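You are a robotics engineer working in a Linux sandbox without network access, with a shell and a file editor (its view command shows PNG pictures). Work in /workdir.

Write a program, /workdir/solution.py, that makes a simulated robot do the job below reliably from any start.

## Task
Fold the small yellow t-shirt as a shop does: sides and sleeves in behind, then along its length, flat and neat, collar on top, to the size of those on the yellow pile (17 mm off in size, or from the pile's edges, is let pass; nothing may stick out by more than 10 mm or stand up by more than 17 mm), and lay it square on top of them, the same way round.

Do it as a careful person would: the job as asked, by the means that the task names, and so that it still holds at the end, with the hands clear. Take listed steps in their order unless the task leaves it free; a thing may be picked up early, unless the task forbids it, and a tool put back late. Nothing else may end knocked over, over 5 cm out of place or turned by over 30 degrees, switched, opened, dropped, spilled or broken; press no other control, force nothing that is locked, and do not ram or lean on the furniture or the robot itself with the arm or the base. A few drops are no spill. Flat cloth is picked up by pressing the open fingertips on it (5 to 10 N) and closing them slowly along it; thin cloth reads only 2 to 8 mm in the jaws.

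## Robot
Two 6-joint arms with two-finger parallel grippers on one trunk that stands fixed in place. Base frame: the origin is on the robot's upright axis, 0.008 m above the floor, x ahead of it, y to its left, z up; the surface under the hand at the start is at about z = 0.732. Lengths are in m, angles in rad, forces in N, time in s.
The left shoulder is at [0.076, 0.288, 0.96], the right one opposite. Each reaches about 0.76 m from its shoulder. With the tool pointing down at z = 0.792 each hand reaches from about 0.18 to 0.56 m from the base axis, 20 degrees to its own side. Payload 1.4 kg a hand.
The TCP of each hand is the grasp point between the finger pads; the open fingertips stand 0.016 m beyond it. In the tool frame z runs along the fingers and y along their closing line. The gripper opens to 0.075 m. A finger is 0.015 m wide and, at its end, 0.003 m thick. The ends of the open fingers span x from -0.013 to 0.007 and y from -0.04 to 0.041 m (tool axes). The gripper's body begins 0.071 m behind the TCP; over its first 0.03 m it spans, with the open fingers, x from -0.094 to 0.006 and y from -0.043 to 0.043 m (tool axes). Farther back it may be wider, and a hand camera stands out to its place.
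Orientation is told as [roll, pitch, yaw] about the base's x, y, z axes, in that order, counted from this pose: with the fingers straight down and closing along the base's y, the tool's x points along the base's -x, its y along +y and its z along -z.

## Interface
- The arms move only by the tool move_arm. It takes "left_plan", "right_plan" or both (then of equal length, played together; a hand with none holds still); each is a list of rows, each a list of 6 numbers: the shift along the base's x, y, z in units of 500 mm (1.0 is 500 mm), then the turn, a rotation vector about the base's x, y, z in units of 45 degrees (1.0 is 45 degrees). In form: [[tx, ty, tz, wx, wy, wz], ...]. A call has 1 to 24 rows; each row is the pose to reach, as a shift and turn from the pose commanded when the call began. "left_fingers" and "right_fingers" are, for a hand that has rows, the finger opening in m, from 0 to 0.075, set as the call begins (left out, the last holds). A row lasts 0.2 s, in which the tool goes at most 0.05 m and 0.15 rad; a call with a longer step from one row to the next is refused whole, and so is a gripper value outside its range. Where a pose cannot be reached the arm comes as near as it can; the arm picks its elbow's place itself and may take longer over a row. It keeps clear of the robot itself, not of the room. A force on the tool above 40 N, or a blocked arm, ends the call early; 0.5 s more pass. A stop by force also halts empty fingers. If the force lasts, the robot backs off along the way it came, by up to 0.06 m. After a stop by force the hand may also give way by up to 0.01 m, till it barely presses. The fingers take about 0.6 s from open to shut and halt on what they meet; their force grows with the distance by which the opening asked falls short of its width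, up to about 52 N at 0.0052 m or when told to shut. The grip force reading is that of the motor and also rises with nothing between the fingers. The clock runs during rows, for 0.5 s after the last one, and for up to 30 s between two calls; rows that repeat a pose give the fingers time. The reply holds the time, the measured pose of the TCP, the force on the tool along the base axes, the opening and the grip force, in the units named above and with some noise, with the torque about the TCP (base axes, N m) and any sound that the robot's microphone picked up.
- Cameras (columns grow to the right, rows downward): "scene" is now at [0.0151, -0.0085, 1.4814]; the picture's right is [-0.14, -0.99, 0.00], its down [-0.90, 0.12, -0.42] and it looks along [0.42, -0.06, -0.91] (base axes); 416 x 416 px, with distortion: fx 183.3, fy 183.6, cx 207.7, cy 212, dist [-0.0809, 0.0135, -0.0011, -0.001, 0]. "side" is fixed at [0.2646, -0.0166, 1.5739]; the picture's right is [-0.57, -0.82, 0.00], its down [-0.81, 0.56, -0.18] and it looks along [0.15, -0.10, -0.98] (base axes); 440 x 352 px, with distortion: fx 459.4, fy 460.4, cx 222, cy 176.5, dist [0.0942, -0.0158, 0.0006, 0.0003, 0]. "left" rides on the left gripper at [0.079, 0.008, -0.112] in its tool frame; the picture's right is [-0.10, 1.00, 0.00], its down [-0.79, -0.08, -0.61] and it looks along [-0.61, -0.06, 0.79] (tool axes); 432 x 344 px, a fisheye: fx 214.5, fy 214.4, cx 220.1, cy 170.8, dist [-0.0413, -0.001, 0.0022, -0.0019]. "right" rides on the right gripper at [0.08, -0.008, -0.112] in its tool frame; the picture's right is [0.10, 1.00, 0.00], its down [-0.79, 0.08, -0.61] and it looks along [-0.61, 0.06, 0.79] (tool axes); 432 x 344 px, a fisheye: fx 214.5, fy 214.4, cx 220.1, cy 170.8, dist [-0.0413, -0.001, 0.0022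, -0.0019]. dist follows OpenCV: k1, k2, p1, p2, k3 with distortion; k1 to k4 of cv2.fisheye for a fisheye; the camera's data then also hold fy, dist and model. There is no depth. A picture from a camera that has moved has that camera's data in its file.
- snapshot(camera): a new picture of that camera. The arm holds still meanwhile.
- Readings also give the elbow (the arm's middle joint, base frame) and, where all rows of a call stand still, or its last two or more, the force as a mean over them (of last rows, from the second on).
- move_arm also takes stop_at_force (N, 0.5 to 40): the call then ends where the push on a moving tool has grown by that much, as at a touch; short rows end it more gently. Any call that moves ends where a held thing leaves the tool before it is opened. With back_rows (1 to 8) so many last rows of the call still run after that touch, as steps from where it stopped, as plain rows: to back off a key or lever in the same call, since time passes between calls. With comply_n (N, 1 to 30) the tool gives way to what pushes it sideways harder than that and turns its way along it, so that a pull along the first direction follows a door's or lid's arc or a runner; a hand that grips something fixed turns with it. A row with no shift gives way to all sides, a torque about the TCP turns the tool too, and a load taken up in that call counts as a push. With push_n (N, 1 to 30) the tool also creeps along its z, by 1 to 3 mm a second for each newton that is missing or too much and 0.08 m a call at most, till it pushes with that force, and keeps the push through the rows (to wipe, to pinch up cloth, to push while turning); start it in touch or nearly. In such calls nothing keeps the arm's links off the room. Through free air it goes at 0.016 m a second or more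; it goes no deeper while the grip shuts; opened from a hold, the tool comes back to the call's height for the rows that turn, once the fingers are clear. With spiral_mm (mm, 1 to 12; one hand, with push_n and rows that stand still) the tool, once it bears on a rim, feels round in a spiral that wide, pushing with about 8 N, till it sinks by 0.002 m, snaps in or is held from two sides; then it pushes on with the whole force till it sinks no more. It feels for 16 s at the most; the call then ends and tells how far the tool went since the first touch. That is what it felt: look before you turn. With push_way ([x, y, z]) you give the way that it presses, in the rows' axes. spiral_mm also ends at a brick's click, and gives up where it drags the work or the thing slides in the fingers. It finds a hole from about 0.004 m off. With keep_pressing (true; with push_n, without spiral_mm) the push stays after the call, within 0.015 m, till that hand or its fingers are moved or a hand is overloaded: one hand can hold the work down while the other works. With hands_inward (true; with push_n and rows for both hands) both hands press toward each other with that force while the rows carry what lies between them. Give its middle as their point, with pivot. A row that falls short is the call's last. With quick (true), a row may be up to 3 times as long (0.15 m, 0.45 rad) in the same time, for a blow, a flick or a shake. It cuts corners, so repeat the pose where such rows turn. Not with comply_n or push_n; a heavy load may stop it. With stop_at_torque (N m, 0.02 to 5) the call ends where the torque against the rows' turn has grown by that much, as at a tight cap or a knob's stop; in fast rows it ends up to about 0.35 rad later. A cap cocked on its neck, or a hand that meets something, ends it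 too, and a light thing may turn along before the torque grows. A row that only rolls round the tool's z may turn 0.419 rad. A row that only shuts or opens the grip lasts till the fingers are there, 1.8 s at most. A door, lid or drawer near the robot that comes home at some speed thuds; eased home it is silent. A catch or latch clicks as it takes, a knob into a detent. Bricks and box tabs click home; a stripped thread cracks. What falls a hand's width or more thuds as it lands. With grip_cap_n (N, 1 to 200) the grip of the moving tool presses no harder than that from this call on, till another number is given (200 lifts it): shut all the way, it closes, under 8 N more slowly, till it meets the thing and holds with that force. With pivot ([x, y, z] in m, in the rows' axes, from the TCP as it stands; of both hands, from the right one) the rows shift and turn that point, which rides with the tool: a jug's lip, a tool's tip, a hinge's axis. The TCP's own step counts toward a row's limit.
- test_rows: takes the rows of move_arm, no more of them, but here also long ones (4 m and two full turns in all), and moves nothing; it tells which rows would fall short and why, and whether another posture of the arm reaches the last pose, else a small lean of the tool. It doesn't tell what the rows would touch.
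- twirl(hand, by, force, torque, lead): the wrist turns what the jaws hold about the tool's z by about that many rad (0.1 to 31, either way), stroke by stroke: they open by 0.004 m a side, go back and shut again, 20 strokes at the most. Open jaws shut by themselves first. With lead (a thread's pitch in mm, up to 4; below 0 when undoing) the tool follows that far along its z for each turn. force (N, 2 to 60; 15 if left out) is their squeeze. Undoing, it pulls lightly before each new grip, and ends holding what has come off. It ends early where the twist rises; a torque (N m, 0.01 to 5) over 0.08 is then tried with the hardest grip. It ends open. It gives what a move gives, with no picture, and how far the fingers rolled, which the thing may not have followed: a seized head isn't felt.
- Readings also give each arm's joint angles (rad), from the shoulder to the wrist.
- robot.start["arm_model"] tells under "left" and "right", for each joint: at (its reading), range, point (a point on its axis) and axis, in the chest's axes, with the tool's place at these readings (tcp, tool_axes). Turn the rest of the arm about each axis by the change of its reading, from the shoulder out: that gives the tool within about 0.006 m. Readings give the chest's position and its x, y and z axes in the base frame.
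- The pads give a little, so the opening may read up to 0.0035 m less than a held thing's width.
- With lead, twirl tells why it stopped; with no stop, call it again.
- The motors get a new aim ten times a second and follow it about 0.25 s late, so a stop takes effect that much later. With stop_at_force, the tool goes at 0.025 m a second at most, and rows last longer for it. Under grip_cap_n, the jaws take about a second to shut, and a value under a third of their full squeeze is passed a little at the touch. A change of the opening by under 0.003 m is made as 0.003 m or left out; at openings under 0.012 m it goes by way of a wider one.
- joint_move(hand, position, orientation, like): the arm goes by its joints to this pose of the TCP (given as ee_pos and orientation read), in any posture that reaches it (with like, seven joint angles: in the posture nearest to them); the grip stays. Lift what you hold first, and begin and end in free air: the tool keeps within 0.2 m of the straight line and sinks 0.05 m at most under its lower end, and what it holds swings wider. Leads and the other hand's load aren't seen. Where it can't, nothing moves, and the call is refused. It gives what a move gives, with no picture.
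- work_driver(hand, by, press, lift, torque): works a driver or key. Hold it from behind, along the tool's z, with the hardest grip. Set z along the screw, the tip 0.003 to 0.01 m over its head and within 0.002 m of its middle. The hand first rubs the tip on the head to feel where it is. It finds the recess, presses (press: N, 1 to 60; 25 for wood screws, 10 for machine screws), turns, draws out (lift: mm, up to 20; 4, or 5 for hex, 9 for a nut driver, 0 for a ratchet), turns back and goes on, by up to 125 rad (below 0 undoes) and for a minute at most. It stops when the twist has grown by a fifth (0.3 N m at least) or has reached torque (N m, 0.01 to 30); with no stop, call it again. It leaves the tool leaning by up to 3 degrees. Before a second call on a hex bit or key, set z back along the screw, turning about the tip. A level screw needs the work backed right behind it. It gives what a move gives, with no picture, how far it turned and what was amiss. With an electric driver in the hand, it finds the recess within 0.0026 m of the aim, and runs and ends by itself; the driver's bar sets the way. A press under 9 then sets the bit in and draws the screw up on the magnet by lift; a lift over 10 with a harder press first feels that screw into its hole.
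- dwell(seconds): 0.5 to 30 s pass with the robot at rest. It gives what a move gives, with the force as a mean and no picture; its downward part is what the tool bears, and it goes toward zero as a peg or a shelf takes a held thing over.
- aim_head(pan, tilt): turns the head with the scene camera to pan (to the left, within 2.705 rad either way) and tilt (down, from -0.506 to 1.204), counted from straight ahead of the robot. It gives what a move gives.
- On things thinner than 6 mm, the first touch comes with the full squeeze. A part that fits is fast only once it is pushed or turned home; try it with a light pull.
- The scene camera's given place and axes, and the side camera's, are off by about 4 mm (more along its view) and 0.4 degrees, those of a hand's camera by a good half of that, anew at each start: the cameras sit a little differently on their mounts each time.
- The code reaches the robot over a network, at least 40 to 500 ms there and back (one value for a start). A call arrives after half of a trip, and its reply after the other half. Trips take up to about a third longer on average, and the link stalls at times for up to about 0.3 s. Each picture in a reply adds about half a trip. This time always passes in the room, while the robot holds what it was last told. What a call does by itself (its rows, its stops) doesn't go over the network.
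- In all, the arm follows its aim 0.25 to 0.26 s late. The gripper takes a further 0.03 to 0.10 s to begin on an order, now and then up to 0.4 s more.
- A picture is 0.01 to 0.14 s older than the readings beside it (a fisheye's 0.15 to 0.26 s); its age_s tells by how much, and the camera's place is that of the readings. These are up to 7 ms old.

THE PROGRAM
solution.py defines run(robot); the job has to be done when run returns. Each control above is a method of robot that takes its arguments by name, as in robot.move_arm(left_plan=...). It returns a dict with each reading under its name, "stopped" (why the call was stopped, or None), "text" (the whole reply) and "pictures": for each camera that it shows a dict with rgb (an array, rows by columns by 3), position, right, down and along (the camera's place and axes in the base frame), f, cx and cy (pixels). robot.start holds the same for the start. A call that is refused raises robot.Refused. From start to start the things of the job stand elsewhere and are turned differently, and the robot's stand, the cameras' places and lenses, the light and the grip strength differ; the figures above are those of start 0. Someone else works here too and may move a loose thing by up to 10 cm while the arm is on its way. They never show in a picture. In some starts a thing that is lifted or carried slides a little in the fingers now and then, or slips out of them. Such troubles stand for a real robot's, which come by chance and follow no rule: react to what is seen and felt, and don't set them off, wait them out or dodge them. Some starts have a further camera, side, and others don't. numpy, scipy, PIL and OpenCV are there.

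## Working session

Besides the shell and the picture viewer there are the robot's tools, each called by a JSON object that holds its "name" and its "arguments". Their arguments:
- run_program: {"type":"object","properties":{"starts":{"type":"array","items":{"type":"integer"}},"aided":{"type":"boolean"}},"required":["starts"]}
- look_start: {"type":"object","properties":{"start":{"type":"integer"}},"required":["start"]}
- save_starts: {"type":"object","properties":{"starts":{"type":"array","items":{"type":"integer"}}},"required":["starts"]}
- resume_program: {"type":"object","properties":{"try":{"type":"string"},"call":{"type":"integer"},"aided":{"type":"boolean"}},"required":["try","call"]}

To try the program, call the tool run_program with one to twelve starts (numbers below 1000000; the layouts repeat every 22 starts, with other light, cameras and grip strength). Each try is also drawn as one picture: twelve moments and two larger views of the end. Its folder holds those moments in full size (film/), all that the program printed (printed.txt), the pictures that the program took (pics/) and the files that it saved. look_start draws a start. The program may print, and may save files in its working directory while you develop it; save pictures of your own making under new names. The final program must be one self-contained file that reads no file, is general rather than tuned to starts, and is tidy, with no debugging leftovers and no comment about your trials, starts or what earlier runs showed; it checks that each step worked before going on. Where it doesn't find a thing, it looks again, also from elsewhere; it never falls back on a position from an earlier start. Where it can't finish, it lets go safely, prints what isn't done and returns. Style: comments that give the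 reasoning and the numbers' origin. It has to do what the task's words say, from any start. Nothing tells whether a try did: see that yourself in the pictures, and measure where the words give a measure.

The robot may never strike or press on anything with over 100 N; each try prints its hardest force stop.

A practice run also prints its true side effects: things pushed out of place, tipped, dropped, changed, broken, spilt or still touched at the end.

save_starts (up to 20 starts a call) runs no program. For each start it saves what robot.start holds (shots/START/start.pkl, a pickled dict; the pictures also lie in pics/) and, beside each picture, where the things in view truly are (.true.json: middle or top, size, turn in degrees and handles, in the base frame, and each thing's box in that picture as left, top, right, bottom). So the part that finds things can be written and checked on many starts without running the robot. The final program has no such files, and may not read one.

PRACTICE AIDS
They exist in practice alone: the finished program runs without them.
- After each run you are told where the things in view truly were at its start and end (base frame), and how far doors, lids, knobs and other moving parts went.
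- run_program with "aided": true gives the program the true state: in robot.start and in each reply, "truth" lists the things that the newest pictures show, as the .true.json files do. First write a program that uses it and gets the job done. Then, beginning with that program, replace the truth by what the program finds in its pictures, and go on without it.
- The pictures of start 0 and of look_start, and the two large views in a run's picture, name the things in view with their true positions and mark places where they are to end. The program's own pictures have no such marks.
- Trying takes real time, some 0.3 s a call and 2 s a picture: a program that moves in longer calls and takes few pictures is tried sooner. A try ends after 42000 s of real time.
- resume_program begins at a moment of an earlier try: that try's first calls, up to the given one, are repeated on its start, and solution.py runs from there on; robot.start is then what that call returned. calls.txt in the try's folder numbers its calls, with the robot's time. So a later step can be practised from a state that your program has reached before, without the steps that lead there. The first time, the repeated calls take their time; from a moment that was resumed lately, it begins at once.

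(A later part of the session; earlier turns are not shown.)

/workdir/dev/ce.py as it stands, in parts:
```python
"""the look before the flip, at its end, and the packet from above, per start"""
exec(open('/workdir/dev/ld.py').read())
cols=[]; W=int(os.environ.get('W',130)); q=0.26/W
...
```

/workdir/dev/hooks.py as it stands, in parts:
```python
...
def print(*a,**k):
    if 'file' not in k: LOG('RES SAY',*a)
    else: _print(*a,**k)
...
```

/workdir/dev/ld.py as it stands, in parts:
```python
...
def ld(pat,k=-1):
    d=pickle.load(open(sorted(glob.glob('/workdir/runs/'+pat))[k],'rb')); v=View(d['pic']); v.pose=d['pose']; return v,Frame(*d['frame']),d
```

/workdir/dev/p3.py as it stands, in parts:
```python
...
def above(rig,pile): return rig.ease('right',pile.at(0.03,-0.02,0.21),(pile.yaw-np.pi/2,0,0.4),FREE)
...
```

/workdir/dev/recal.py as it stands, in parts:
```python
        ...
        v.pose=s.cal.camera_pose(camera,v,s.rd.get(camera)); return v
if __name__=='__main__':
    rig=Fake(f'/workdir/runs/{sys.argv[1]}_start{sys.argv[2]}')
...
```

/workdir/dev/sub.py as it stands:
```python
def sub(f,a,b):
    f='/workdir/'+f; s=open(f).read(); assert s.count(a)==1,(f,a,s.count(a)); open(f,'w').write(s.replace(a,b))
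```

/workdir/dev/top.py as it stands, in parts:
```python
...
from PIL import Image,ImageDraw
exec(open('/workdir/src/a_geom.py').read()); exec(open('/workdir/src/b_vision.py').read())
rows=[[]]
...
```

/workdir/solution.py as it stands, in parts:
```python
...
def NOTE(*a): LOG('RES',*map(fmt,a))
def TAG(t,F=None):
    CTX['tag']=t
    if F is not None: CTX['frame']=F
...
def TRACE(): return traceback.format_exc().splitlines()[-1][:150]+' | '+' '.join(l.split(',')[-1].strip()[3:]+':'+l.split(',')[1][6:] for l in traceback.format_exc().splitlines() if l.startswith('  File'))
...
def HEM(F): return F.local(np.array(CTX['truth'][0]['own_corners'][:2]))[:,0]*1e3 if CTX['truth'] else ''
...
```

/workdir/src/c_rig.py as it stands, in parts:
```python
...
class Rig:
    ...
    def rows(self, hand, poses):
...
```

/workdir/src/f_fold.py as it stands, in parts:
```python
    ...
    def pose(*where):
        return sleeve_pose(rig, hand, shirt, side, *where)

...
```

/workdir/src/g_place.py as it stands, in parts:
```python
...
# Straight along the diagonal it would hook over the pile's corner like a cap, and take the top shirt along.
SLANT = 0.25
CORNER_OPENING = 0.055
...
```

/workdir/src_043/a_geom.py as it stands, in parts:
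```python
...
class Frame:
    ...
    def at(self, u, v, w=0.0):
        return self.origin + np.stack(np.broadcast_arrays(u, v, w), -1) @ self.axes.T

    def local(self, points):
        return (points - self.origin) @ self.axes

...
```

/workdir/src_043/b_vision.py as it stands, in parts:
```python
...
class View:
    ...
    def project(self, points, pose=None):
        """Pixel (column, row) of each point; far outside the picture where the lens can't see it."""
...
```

View /tmp/a.png

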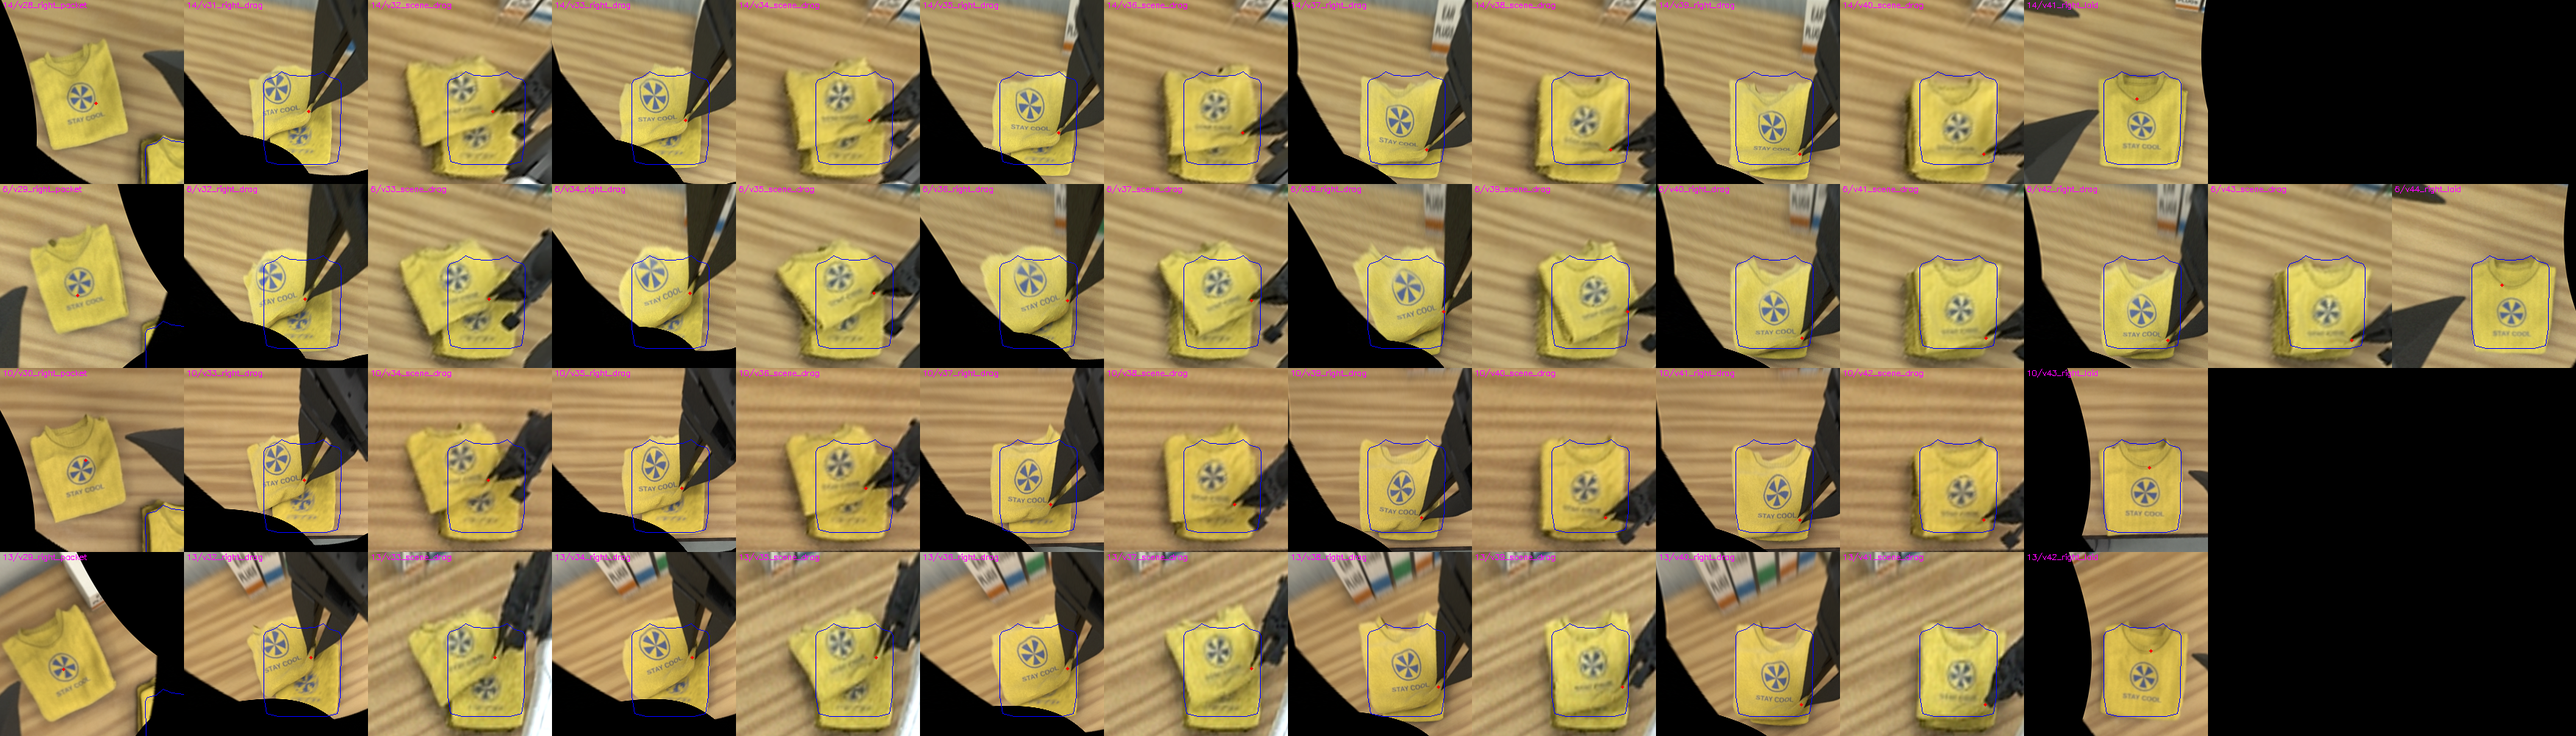

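```bash
cd /workdir; python3 - <<'E'
import pickle,glob
d=pickle.load(open(sorted(glob.glob('runs/044_start8/v*e_laid.pkl'))[-1],'rb'))
for t in d['truth']: print(t)
for s in [0,1,3,4,6,7,8,10,12,13,14,19]:
    o=[]
    for p in ('e_strip','e_turn','t_packet','e_laid'):
        f=sorted(glob.glob(f'runs/044_start{s}/v*{p}.pkl'))[0 if p=='e_turn' else -1]
        t=[t for t in pickle.load(open(f,'rb'))['truth'] if 'own_corners' in t][0]
        o.append([round(x*1e3) for x in t['size']] if 'size' in t else None)
    print(s,o)
E
```

```text
{'name': 'small yellow t-shirt', 'centre': [0.339, -0.419, 0.798], 'corners': [[0.237, -0.343, 0.794], [0.249, -0.506, 0.809], [0.446, -0.495, 0.804], [0.438, -0.322, 0.807]], 'top_z': 0.822, 'own_corners': [[0.424, -0.387, 0.792], [0.42, -0.447, 0.789], [0.361, -0.377, 0.794], [0.381, -0.447, 0.8]], 'lies_open': 0.27, 'neck': [0.448, -0.416, 0.787]}
{'name': 'folded yellow t-shirt', 'centre': [0.345, -0.423, 0.775], 'size': [0.189, 0.229, 0.021], 'yaw': -86.0, 'tilt': 0, 'foot_top_z': [0.764, 0.785]}
{'name': 'folded yellow t-shirt', 'centre': [0.358, -0.412, 0.753], 'size': [0.189, 0.229, 0.021], 'yaw': -88.0, 'tilt': 0, 'foot_top_z': [0.741, 0.766]}
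0 [None, None, None, None]
1 [None, None, None, None]
3 [None, None, None, None]
4 [None, None, None, None]
6 [None, None, None, None]
7 [None, None, None, None]
8 [None, None, None, None]
10 [None, None, None, None]
12 [None, None, None, None]
13 [None, None, None, None]
14 [None, None, None, None]
19 [None, None, None, None]
```

```bash
cd /workdir; cat dev/ld.py; cat > dev/pf2.py <<'E'
exec(open('/workdir/dev/ld.py').read())
r=os.environ['RUN']; rows=[]
for s in sys.argv[1:]:
    row=[]
    for f in sorted(glob.glob(f'/workdir/runs/{r}_start{s}/v*right_prof.pkl')):
        v,P,d=ld(f.split('runs/')[1]); c=P.local(v.pose[0]); a=-c[:2]/np.linalg.norm(c[:2]); 
        # upright pinhole view toward the pile's middle
        W,H,F=800,200,330; x=(np.arange(W)-W/2)/F; y=-(np.arange(H)[:,None]-H*0.35)/F
        pts=P.at(c[0]+a[0]+x*a[1],c[1]+a[1]-x*a[0],c[2]+y); uv=v.project(pts).astype(np.float32)
        im=cv2.remap(d['pic']['rgb'],uv[...,0],uv[...,1],2); im=(im*(200/np.percentile(im[...,0],90))).clip(0,255).astype(np.uint8)
        t=[t for t in d['truth'] if 'own_corners' in t]
        if t:
            t=t[0]
            for p in t['corners']+[t['neck']]:
                for z,col in((p[2],(0,0,255)),(t['top_z'],(255,0,0))):
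                    q=P.local(np.array([p[0],p[1],z]))-c; dd=q[:2]@a; cv2.circle(im,(int(W/2+F*(q[0]*a[1]-q[1]*a[0])/dd),int(H*0.35-F*q[2]/dd)),2,col,-1)
        cv2.putText(im,s+' cam %s'%(c*1e3).round(),(3,12),0,0.45,(255,0,255)); row.append(im)
    rows.append(np.hstack(row+[row[0]*0]*(2-len(row))))
Image.fromarray(np.vstack(rows)).save('/tmp/a.png')
E
RUN=044 python3 dev/pf2.py 3 4 7 8 12 14
```

```text
import sys,pickle,os,glob
from PIL import Image,ImageDraw
for f in sorted(glob.glob('/workdir/src/[a-y]_*.py')): exec(open(f).read())
np.set_printoptions(suppress=True,linewidth=200)
def ld(pat,k=-1):
    d=pickle.load(open(sorted(glob.glob('/workdir/runs/'+pat))[k],'rb')); v=View(d['pic']); v.pose=d['pose']; return v,Frame(*d['frame']),d
```

View /tmp/a.png

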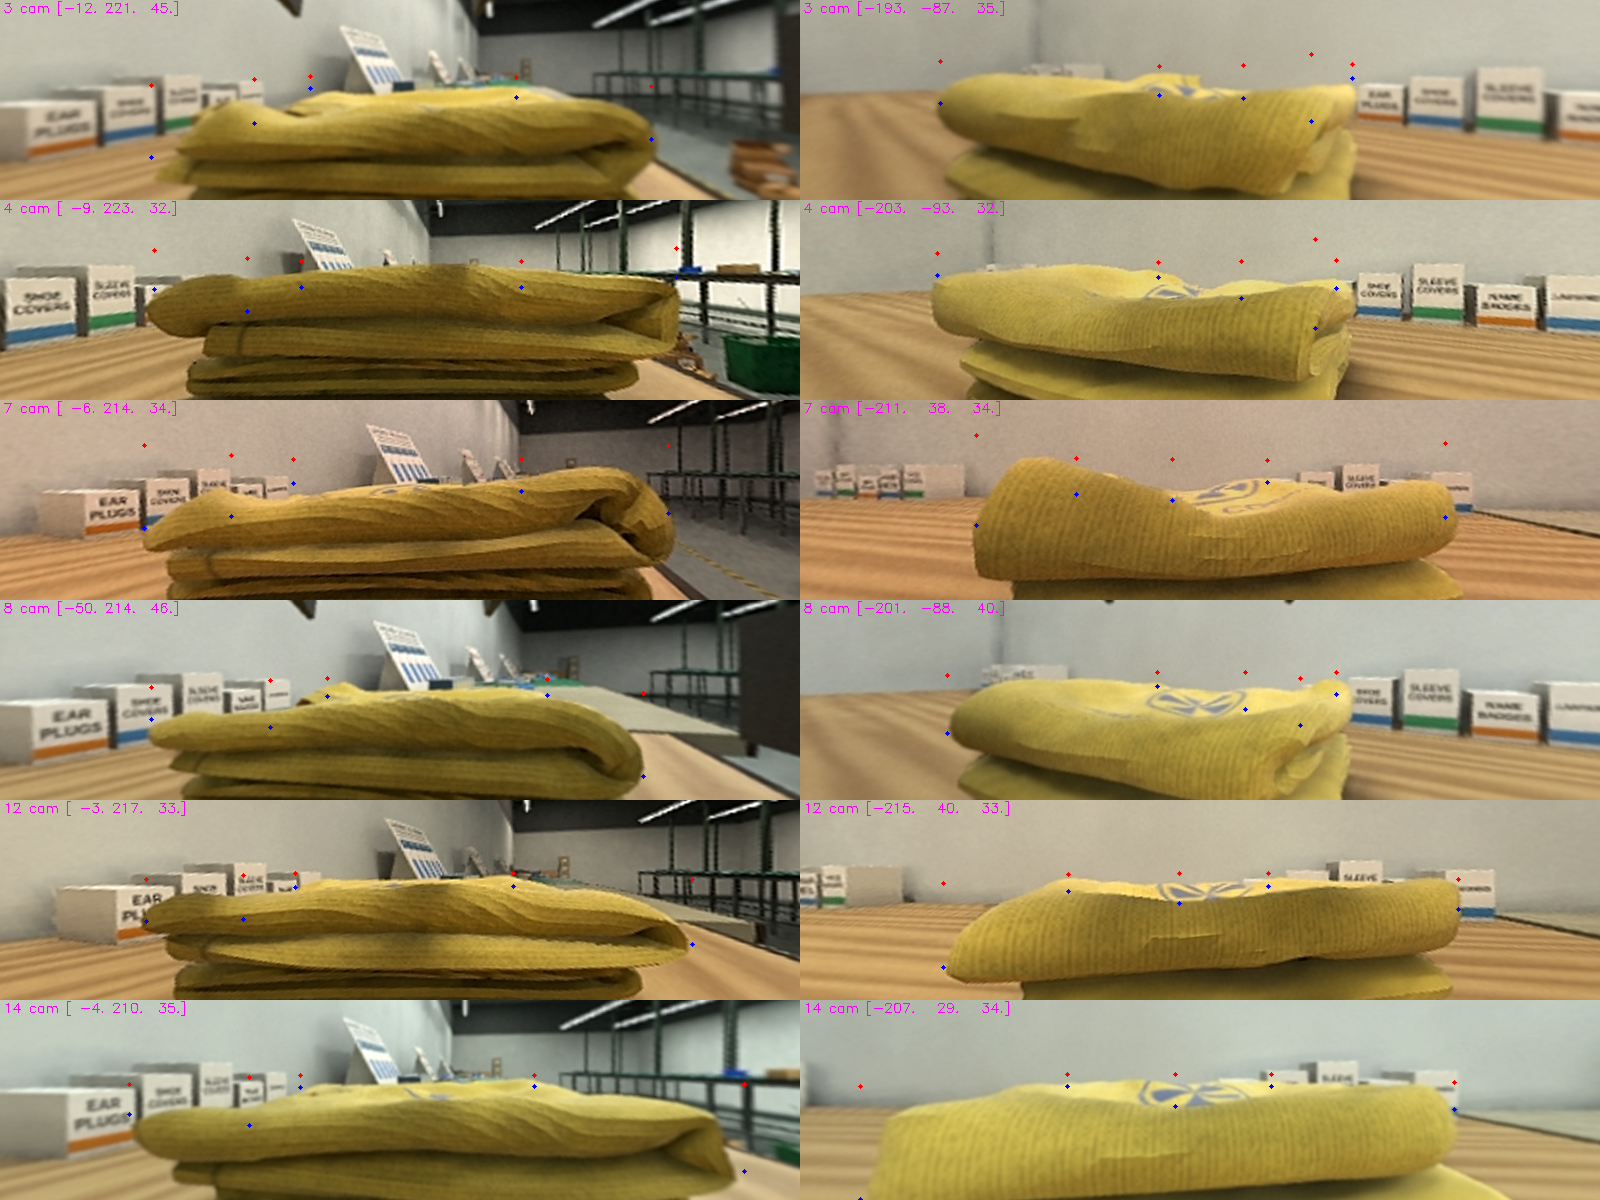

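```bash
cd /workdir; python3 - <<'E'
exec(open('dev/sub.py').read())
sub('src/g_place.py','SLANT = 0.25','SLANT = 0.35')
s=open('src/a_geom.py').read()
doc='''"""Fold the yellow t-shirt as a shop does and lay it square on the yellow pile.

The shirt lies face down with its collar away from the robot. The program
1. calibrates its cameras and arms on the flat shirt, and measures the pile;
2. folds each side in, with its sleeve, by carrying that cuff across the back;
3. lays the shoulders back onto the hem with both hands, which brings the front and the collar up;
4. turns the folded shirt (the "packet") the pile's way round and draws it up onto the pile;
5. measures the result from above.
Each step is checked in a picture or by the jaws' opening, and is repeated if it failed.
Lengths are in metres and angles in radians.
"""
'''
open('src/a_geom.py','w').write(doc+s)
E
cat > dev/final.sh <<'E'
#!/bin/bash
cd /workdir; cat src/[a-y]_*.py | grep -vE '^\s*(NOTE|TAG)\(' > solution.py; grep -nE 'NOTE|TAG|HEM\(|TRACE|open\(' solution.py; python3 -c "import solution"; python3 -m pyflakes solution.py 2>/dev/null; wc solution.py; awk 'length>120{print FILENAME": "FNR": "length}' solution.py
E
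chmod +x dev/final.sh; dev/final.sh
```

```text
 1472  9821 74890 solution.py
solution.py: 897: 122
solution.py: 910: 125
solution.py: 953: 124
solution.py: 1360: 123
solution.py: 1418: 126
```

{"name": "run_program", "arguments": {"starts": [1102,1105,1109,1111,1115,1116,1117,1118,1120,1121,1114,1106]}}

```text
start 1102: the program ran to its end; ended at 304 s after 173 calls; force stops 0; side effects: none; picture: runs/045_start1102/film.png
truly, at the start (base frame, m): small yellow t-shirt middle [0.496, 0.045, 0.742], its own corners (two of the hem, then the upper outer ends) [[0.252, -0.105, 0.742], [0.276, 0.227, 0.742], [0.628, 0.288, 0.743], [0.592, -0.215, 0.743]], the middle of its top edge [0.698, 0.03, 0.742], 100% lying open; folded yellow t-shirt middle [0.414, -0.427, 0.771], turned -99.0 degrees; folded yellow t-shirt middle [0.424, -0.427, 0.75], turned -101.0 degrees
truly, at the end (base frame, m): small yellow t-shirt middle [0.41, -0.416, 0.794], its own corners (two of the hem, then the upper outer ends) [[0.504, -0.407, 0.788], [0.487, -0.457, 0.787], [0.449, -0.374, 0.791], [0.441, -0.471, 0.799]], the middle of its top edge [0.52, -0.431, 0.785], 26% lying open; folded yellow t-shirt middle [0.414, -0.427, 0.771], turned -99.0 degrees; folded yellow t-shirt middle [0.424, -0.427, 0.75], turned -101.0 degrees
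The shirt measures 178 x 215 mm, those of the pile 177 x 212 mm; its edges are within 7 mm of theirs.
Done.

start 1105: the program ran to its end; ended at 250 s after 162 calls; force stops 0; side effects: none; picture: runs/045_start1105/film.png
truly, at the start (base frame, m): small yellow t-shirt middle [0.449, -0.039, 0.747], its own corners (two of the hem, then the upper outer ends) [[0.208, -0.193, 0.747], [0.226, 0.139, 0.747], [0.576, 0.207, 0.748], [0.55, -0.297, 0.748]], the middle of its top edge [0.651, -0.05, 0.747], 100% lying open; folded yellow t-shirt middle [0.436, -0.503, 0.776], turned -74.0 degrees; folded yellow t-shirt middle [0.446, -0.493, 0.755], turned -77.0 degrees
truly, at the end (base frame, m): small yellow t-shirt middle [0.426, -0.505, 0.799], its own corners (two of the hem, then the upper outer ends) [[0.49, -0.453, 0.791], [0.508, -0.53, 0.791], [0.426, -0.493, 0.791], [0.485, -0.543, 0.808]], the middle of its top edge [0.538, -0.477, 0.788], 28% lying open; folded yellow t-shirt middle [0.436, -0.504, 0.776], turned -74.0 degrees; folded yellow t-shirt middle [0.446, -0.493, 0.755], turned -77.0 degrees
The shirt measures 183 x 215 mm, those of the pile 177 x 212 mm; its edges are within 8 mm of theirs.
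Done.

start 1109: the program ran to its end; ended at 247 s after 150 calls; force stops 0; side effects: none; picture: runs/045_start1109/film.png
truly, at the start (base frame, m): small yellow t-shirt middle [0.408, 0.053, 0.748], its own corners (two of the hem, then the upper outer ends) [[0.171, -0.105, 0.748], [0.183, 0.227, 0.748], [0.532, 0.301, 0.749], [0.513, -0.204, 0.749]], the middle of its top edge [0.611, 0.045, 0.747], 100% lying open; folded yellow t-shirt middle [0.388, -0.402, 0.777], turned -98.0 degrees; folded yellow t-shirt middle [0.398, -0.404, 0.756], turned -101.0 degrees
truly, at the end (base frame, m): small yellow t-shirt middle [0.384, -0.399, 0.799], its own corners (two of the hem, then the upper outer ends) [[0.475, -0.396, 0.793], [0.451, -0.464, 0.791], [0.398, -0.384, 0.793], [0.417, -0.433, 0.802]], the middle of its top edge [0.492, -0.417, 0.792], 28% lying open; folded yellow t-shirt middle [0.388, -0.402, 0.777], turned -98.0 degrees; folded yellow t-shirt middle [0.398, -0.404, 0.756], turned -101.0 degrees
The shirt measures 193 x 211 mm, those of the pile 177 x 212 mm; its edges are within 11 mm of theirs.
Done.

start 1111: the program ran to its end; ended at 238 s after 151 calls; force stops 0; side effects: none; picture: runs/045_start1111/film.png
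truly, at the start (base frame, m): small yellow t-shirt middle [0.441, -0.026, 0.742], its own corners (two of the hem, then the upper outer ends) [[0.208, -0.191, 0.741], [0.211, 0.142, 0.742], [0.558, 0.225, 0.742], [0.554, -0.279, 0.742]], the middle of its top edge [0.644, -0.028, 0.741], 100% lying open; folded yellow t-shirt middle [0.302, -0.443, 0.771], turned -85.0 degrees; folded yellow t-shirt middle [0.314, -0.433, 0.75], turned -88.0 degrees
truly, at the end (base frame, m): small yellow t-shirt middle [0.297, -0.44, 0.794], its own corners (two of the hem, then the upper outer ends) [[0.392, -0.407, 0.788], [0.378, -0.494, 0.787], [0.332, -0.398, 0.79], [0.342, -0.472, 0.797]], the middle of its top edge [0.404, -0.435, 0.787], 27% lying open; folded yellow t-shirt middle [0.301, -0.444, 0.771], turned -85.0 degrees; folded yellow t-shirt middle [0.314, -0.433, 0.75], turned -88.0 degrees
The shirt measures 187 x 213 mm, those of the pile 177 x 212 mm; its edges are within 12 mm of theirs.
Done.

start 1115: the program ran to its end; ended at 316 s after 194 calls; force stops 0; side effects: none; picture: runs/045_start1115/film.png
truly, at the start (base frame, m): small yellow t-shirt middle [0.507, -0.111, 0.749], its own corners (two of the hem, then the upper outer ends) [[0.248, -0.232, 0.749], [0.31, 0.096, 0.749], [0.667, 0.115, 0.75], [0.572, -0.381, 0.75]], the middle of its top edge [0.706, -0.149, 0.749], 100% lying open; folded yellow t-shirt middle [0.356, -0.585, 0.778], turned -126.0 degrees; folded yellow t-shirt middle [0.365, -0.582, 0.757], turned -129.0 degrees
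truly, at the end (base frame, m): small yellow t-shirt middle [0.356, -0.578, 0.801], its own corners (two of the hem, then the upper outer ends) [[0.443, -0.622, 0.796], [0.396, -0.657, 0.793], [0.414, -0.562, 0.798], [0.368, -0.632, 0.808]], the middle of its top edge [0.445, -0.642, 0.791], 27% lying open; folded yellow t-shirt middle [0.356, -0.585, 0.778], turned -126.0 degrees; folded yellow t-shirt middle [0.365, -0.582, 0.757], turned -129.0 degrees
The pile has been moved; looking for it again.
The pile has been moved; looking for it again.
The shirt measures 186 x 213 mm, those of the pile 177 x 212 mm; its edges are within 6 mm of theirs.
Done.

start 1116: the program ran to its end; ended at 230 s after 155 calls; force stops 0; side effects: none; picture: runs/045_start1116/film.png
truly, at the start (base frame, m): small yellow t-shirt middle [0.437, 0.082, 0.736], its own corners (two of the hem, then the upper outer ends) [[0.175, -0.031, 0.735], [0.246, 0.295, 0.735], [0.603, 0.304, 0.736], [0.495, -0.189, 0.736]], the middle of its top edge [0.635, 0.039, 0.735], 100% lying open; folded yellow t-shirt middle [0.365, -0.341, 0.764], turned -96.0 degrees; folded yellow t-shirt middle [0.375, -0.345, 0.743], turned -99.0 degrees
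truly, at the end (base frame, m): small yellow t-shirt middle [0.353, -0.328, 0.786], its own corners (two of the hem, then the upper outer ends) [[0.444, -0.318, 0.78], [0.436, -0.366, 0.783], [0.394, -0.293, 0.784], [0.394, -0.375, 0.789]], the middle of its top edge [0.457, -0.343, 0.779], 27% lying open; folded yellow t-shirt middle [0.365, -0.341, 0.764], turned -96.0 degrees; folded yellow t-shirt middle [0.375, -0.345, 0.743], turned -99.0 degrees
The shirt measures 187 x 213 mm, those of the pile 177 x 212 mm; its edges are within 15 mm of theirs.
Done.

start 1117: the program ran to its end; ended at 363 s after 188 calls; force stops 0; side effects: none; picture: runs/045_start1117/film.png
truly, at the start (base frame, m): small yellow t-shirt middle [0.464, 0.092, 0.75], its own corners (two of the hem, then the upper outer ends) [[0.219, -0.055, 0.749], [0.247, 0.277, 0.75], [0.6, 0.333, 0.75], [0.557, -0.17, 0.75]], the middle of its top edge [0.666, 0.074, 0.749], 100% lying open; folded yellow t-shirt middle [0.488, -0.368, 0.779], turned -89.0 degrees; folded yellow t-shirt middle [0.498, -0.367, 0.758], turned -91.0 degrees
truly, at the end (base frame, m): small yellow t-shirt middle [0.479, -0.365, 0.802], its own corners (two of the hem, then the upper outer ends) [[0.555, -0.298, 0.794], [0.556, -0.4, 0.794], [0.474, -0.353, 0.794], [0.527, -0.397, 0.804]], the middle of its top edge [0.593, -0.373, 0.791], 28% lying open
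The shirt measures 184 x 218 mm, those of the pile 177 x 212 mm; its edges are within 6 mm of theirs.
Done.

start 1118: the program ran to its end; ended at 352 s after 171 calls; force stops 0; side effects: none; picture: runs/045_start1118/film.png
truly, at the start (base frame, m): small yellow t-shirt middle [0.495, 0.086, 0.736], its own corners (two of the hem, then the upper outer ends) [[0.294, -0.116, 0.735], [0.239, 0.212, 0.736], [0.566, 0.354, 0.737], [0.65, -0.144, 0.736]], the middle of its top edge [0.695, 0.12, 0.735], 100% lying open; folded yellow t-shirt middle [0.407, -0.403, 0.765], turned -73.0 degrees; folded yellow t-shirt middle [0.417, -0.391, 0.744], turned -75.0 degrees
truly, at the end (base frame, m): small yellow t-shirt middle [0.397, -0.406, 0.787], its own corners (two of the hem, then the upper outer ends) [[0.471, -0.354, 0.781], [0.486, -0.401, 0.784], [0.394, -0.406, 0.78], [0.461, -0.437, 0.792]], the middle of its top edge [0.503, -0.374, 0.777], 27% lying open; folded yellow t-shirt middle [0.407, -0.403, 0.765], turned -73.0 degrees; folded yellow t-shirt middle [0.417, -0.391, 0.744], turned -75.0 degrees
The shirt measures 179 x 216 mm, those of the pile 177 x 212 mm; its edges are within 5 mm of theirs.
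Done.

start 1120: the program ran to its end; ended at 293 s after 174 calls; force stops 0; side effects: none; picture: runs/045_start1120/film.png
truly, at the start (base frame, m): small yellow t-shirt middle [0.461, 0.221, 0.751], its own corners (two of the hem, then the upper outer ends) [[0.242, 0.037, 0.751], [0.217, 0.369, 0.751], [0.555, 0.482, 0.752], [0.594, -0.022, 0.752]], the middle of its top edge [0.662, 0.237, 0.751], 100% lying open; folded yellow t-shirt middle [0.497, -0.31, 0.78], turned -80.0 degrees; folded yellow t-shirt middle [0.506, -0.305, 0.759], turned -83.0 degrees
truly, at the end (base frame, m): small yellow t-shirt middle [0.491, -0.314, 0.803], its own corners (two of the hem, then the upper outer ends) [[0.565, -0.241, 0.796], [0.578, -0.337, 0.804], [0.498, -0.299, 0.795], [0.54, -0.329, 0.804]], the middle of its top edge [0.601, -0.297, 0.792], 28% lying open
The shirt measures 187 x 212 mm, those of the pile 177 x 212 mm; its edges are within 13 mm of theirs.
Done.

start 1121: the program ran to its end; ended at 262 s after 171 calls; force stops 0; side effects: none; picture: runs/045_start1121/film.png
truly, at the start (base frame, m): small yellow t-shirt middle [0.482, 0.057, 0.742], its own corners (two of the hem, then the upper outer ends) [[0.211, -0.032, 0.742], [0.311, 0.286, 0.742], [0.667, 0.264, 0.743], [0.516, -0.218, 0.743]], the middle of its top edge [0.675, -0.004, 0.742], 100% lying open; folded yellow t-shirt middle [0.343, -0.442, 0.771], turned -98.0 degrees; folded yellow t-shirt middle [0.353, -0.441, 0.75], turned -101.0 degrees
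truly, at the end (base frame, m): small yellow t-shirt middle [0.337, -0.433, 0.794], its own corners (two of the hem, then the upper outer ends) [[0.432, -0.428, 0.788], [0.425, -0.467, 0.788], [0.373, -0.39, 0.791], [0.373, -0.487, 0.803]], the middle of its top edge [0.446, -0.449, 0.791], 26% lying open; folded yellow t-shirt middle [0.343, -0.442, 0.771], turned -98.0 degrees; folded yellow t-shirt middle [0.353, -0.441, 0.75], turned -101.0 degrees
The shirt measures 178 x 212 mm, those of the pile 177 x 212 mm; its edges are within 7 mm of theirs.
Done.

start 1114: the program ran to its end; ended at 361 s after 195 calls; force stops 0; side effects: none; picture: runs/045_start1114/film.png
truly, at the start (base frame, m): small yellow t-shirt middle [0.523, -0.033, 0.734], its own corners (two of the hem, then the upper outer ends) [[0.318, -0.232, 0.734], [0.269, 0.098, 0.734], [0.599, 0.233, 0.735], [0.673, -0.266, 0.735]], the middle of its top edge [0.723, -0.003, 0.734], 100% lying open
truly, at the end (base frame, m): small yellow t-shirt middle [0.529, -0.465, 0.787], its own corners (two of the hem, then the upper outer ends) [[0.616, -0.431, 0.78], [0.613, -0.503, 0.779], [0.526, -0.456, 0.778], [0.583, -0.506, 0.794]], the middle of its top edge [0.635, -0.45, 0.777], 26% lying open
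The pile has been moved; looking for it again.
The shirt measures 179 x 213 mm, those of the pile 177 x 212 mm; its edges are within 10 mm of theirs.
Done.

start 1106: the program ran to its end; ended at 364 s after 197 calls; force stops 0; side effects: none; picture: runs/045_start1106/film.png
truly, at the start (base frame, m): small yellow t-shirt middle [0.57, 0.146, 0.742], its own corners (two of the hem, then the upper outer ends) [[0.367, -0.055, 0.741], [0.315, 0.274, 0.742], [0.643, 0.413, 0.742], [0.722, -0.085, 0.742]], the middle of its top edge [0.77, 0.178, 0.741], 100% lying open
truly, at the end (base frame, m): small yellow t-shirt middle [0.553, -0.312, 0.794], its own corners (two of the hem, then the upper outer ends) [[0.623, -0.244, 0.788], [0.646, -0.326, 0.786], [0.571, -0.26, 0.791], [0.598, -0.337, 0.799]], the middle of its top edge [0.656, -0.279, 0.785], 27% lying open
The shirt measures 181 x 218 mm, those of the pile 177 x 212 mm; its edges are within 12 mm of theirs.
Done.
```

```bash
cd /workdir; cp -r src src_045; ls runs/045_start1115 runs/045_start1115/pics | head -150 | tr '\n' ' '; cat runs/045_start1115/calls.txt | cut -c1-70 | awk '{print $1,$2,$3,$4,$5}' | tr '\n' ';' | cut -c1-200
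```

```text
runs/045_start1115: calls.txt film film.png pics printed.txt solution.py  runs/045_start1115/pics: 000_left.json 000_left.png 000_right.json 000_right.png 000_scene.json 000_scene.png 000_side.json 000_side.png 004_scene.json 004_scene.png 006_scene.json 006_scene.png 008_scene.json 008_scene.png 010_scene.json 010_scene.png 012_left.json 012_left.png 015_left.json 015_left.png 017_left.json 017_left.png 019_left.json 019_left.png 022_left.json 022_left.png 024_left.json 024_left.png 027_left.json 027_left.png 029_left.json 029_left.png 033_right.json 033_right.png 036_right.json 036_right.png 038_right.json 038_right.png 040_right.json 040_right.png 043_right.json 043_right.png 045_right.json 045_right.png 047_right.json 047_right.png 050_right.json 050_right.png 053_scene.json 053_scene.png 055_scene.json 055_scene.png 057_right.json 057_right.png 061_scene.json 061_scene.png 063_scene.json 063_scene.png 065_right.json 065_right.png 069_scene.json 069_scene.png 073_scene.json 073_scene.png 081_scene.json 081_scene.png 083_scene.json 083_scene.png 085_right.json 085_right.png 089_scene.json 089_scene.png 091_scene.json 091_scene.png 097_scene.json 097_scene.png 099_scene.json 099_scene.png 106_scene.json 106_scene.png 107_scene.json 107_scene.png 109_scene.json 109_scene.png 114_scene.json 114_scene.png 116_scene.json 116_scene.png 118_scene.json 118_scene.png 126_scene.json 126_scene.png 127_scene.json 127_scene.png 130_scene.json 130_scene.png 137_scene.json 137_scene.png 139_scene.json 139_scene.png 146_scene.json 146_scene.png 148_scene.json 148_scene.png 156_scene.json 156_scene.png 159_scene.json 159_scene.png 168_scene.json 168_scene.png 171_scene.json 171_scene.png 178_scene.json 178_scene.png 180_scene.json 180_scene.png 182_right.json 182_right.png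 186_right.json 186_right.png 189_scene.json 189_scene.png 191_scene.json 191_scene.png 197_right.json 197_right.png 198_scene.json 198_scene.png 200_right.json 200_right.png 201_scene.json 201_scene.png 203_right.json 203_right.png 204_scene.json 204_scene.png 206_right.json 206_right.png 207_scene.json 207_scene.png 209_right.json 1 4.2 s move_arm ;2 5.6 s aim_head ;3 5.8 s snapshot ;4 7.6 s aim_head ;5 7.8 s snapshot ;6 9.8 s aim_head ;7 9.9 s snapshot ;8 11.7 s aim_head ;9 11.8 s snapshot ;10 16.1 s move_arm ;11 16.2 s snapsh
```

View /workdir/runs/045_start1116/film.png

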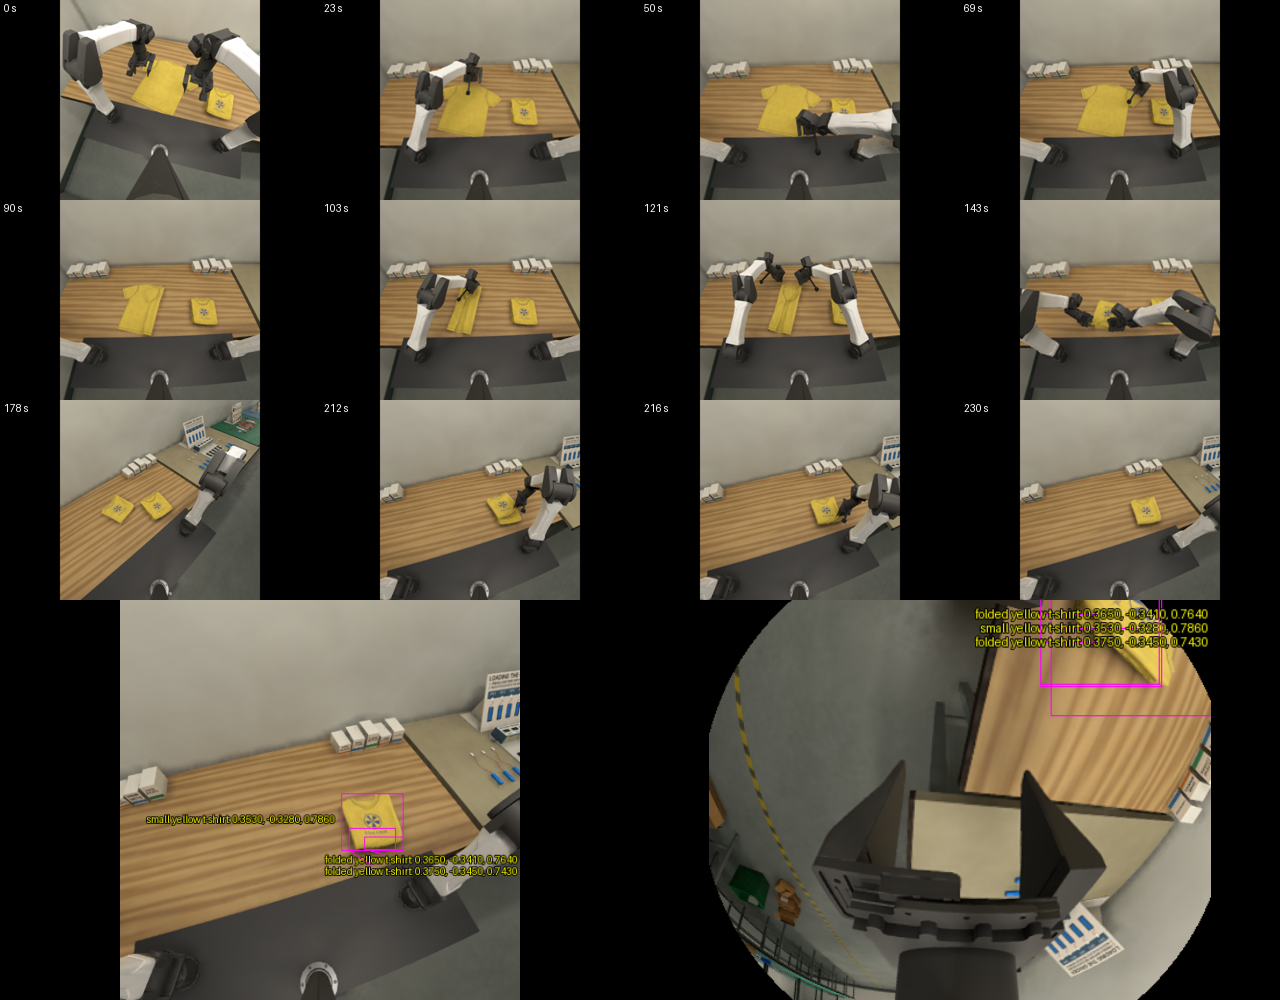

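```bash
cd /workdir; cat > dev/fin.py <<'E'
"""fin.py RUN: the last hand picture of each start, straightened, from the pics folder"""
exec(open('/workdir/dev/ld.py').read())
import json
def pic(f):
    d=json.load(open(f[:-3]+'json')); d['rgb']=np.array(Image.open(f).convert('RGB')); return d
if __name__=='__main__':
    ims=[]
    for d in sorted(glob.glob(f'/workdir/runs/{sys.argv[1]}_start*'),key=lambda s:int(s.split('start')[1])):
        f=sorted(glob.glob(d+'/pics/*right.png'))[-1]; a=np.array(Image.open(f).convert('RGB'))[:200,100:340]
        a=cv2.resize(np.ascontiguousarray(np.rot90(a)),None,fx=1.5,fy=1.5,interpolation=2); a=(a*(205/np.percentile(a[...,0],90))).clip(0,255).astype(np.uint8)
        cv2.putText(a,d.split('start')[1],(3,14),0,0.5,(255,0,255)); ims.append(a)
    ims+=[ims[0]*0]*(-len(ims)%6)
    Image.fromarray(np.vstack([np.hstack(ims[k:k+6]) for k in range(0,len(ims),6)])).save('/tmp/a.png')
E
python3 dev/fin.py 045; cat runs/045_start1115/pics/061_scene.json | head -c 700; python3 - <<'E'
from PIL import Image
M=Image.new('RGB',(416*3,416))
for k,f in enumerate(['061','069','081']): M.paste(Image.open(f'/workdir/runs/045_start1115/pics/{f}_scene.png'),(416*k,0))
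M.save('/tmp/b.png')
E
```

```text
{"position": [0.0231, -0.0282, 1.497], "right": [-0.3778, -0.9259, 0.0], "down": [-0.7408, 0.3023, -0.5998], "along": [0.5554, -0.2266, -0.8001], "f": 198.4, "cx": 207.7, "cy": 212.0, "fy": 198.7, "dist": [-0.0809, 0.0135, -0.0011, -0.001, 0], "model": "radial", "age_s": 0.016}
```

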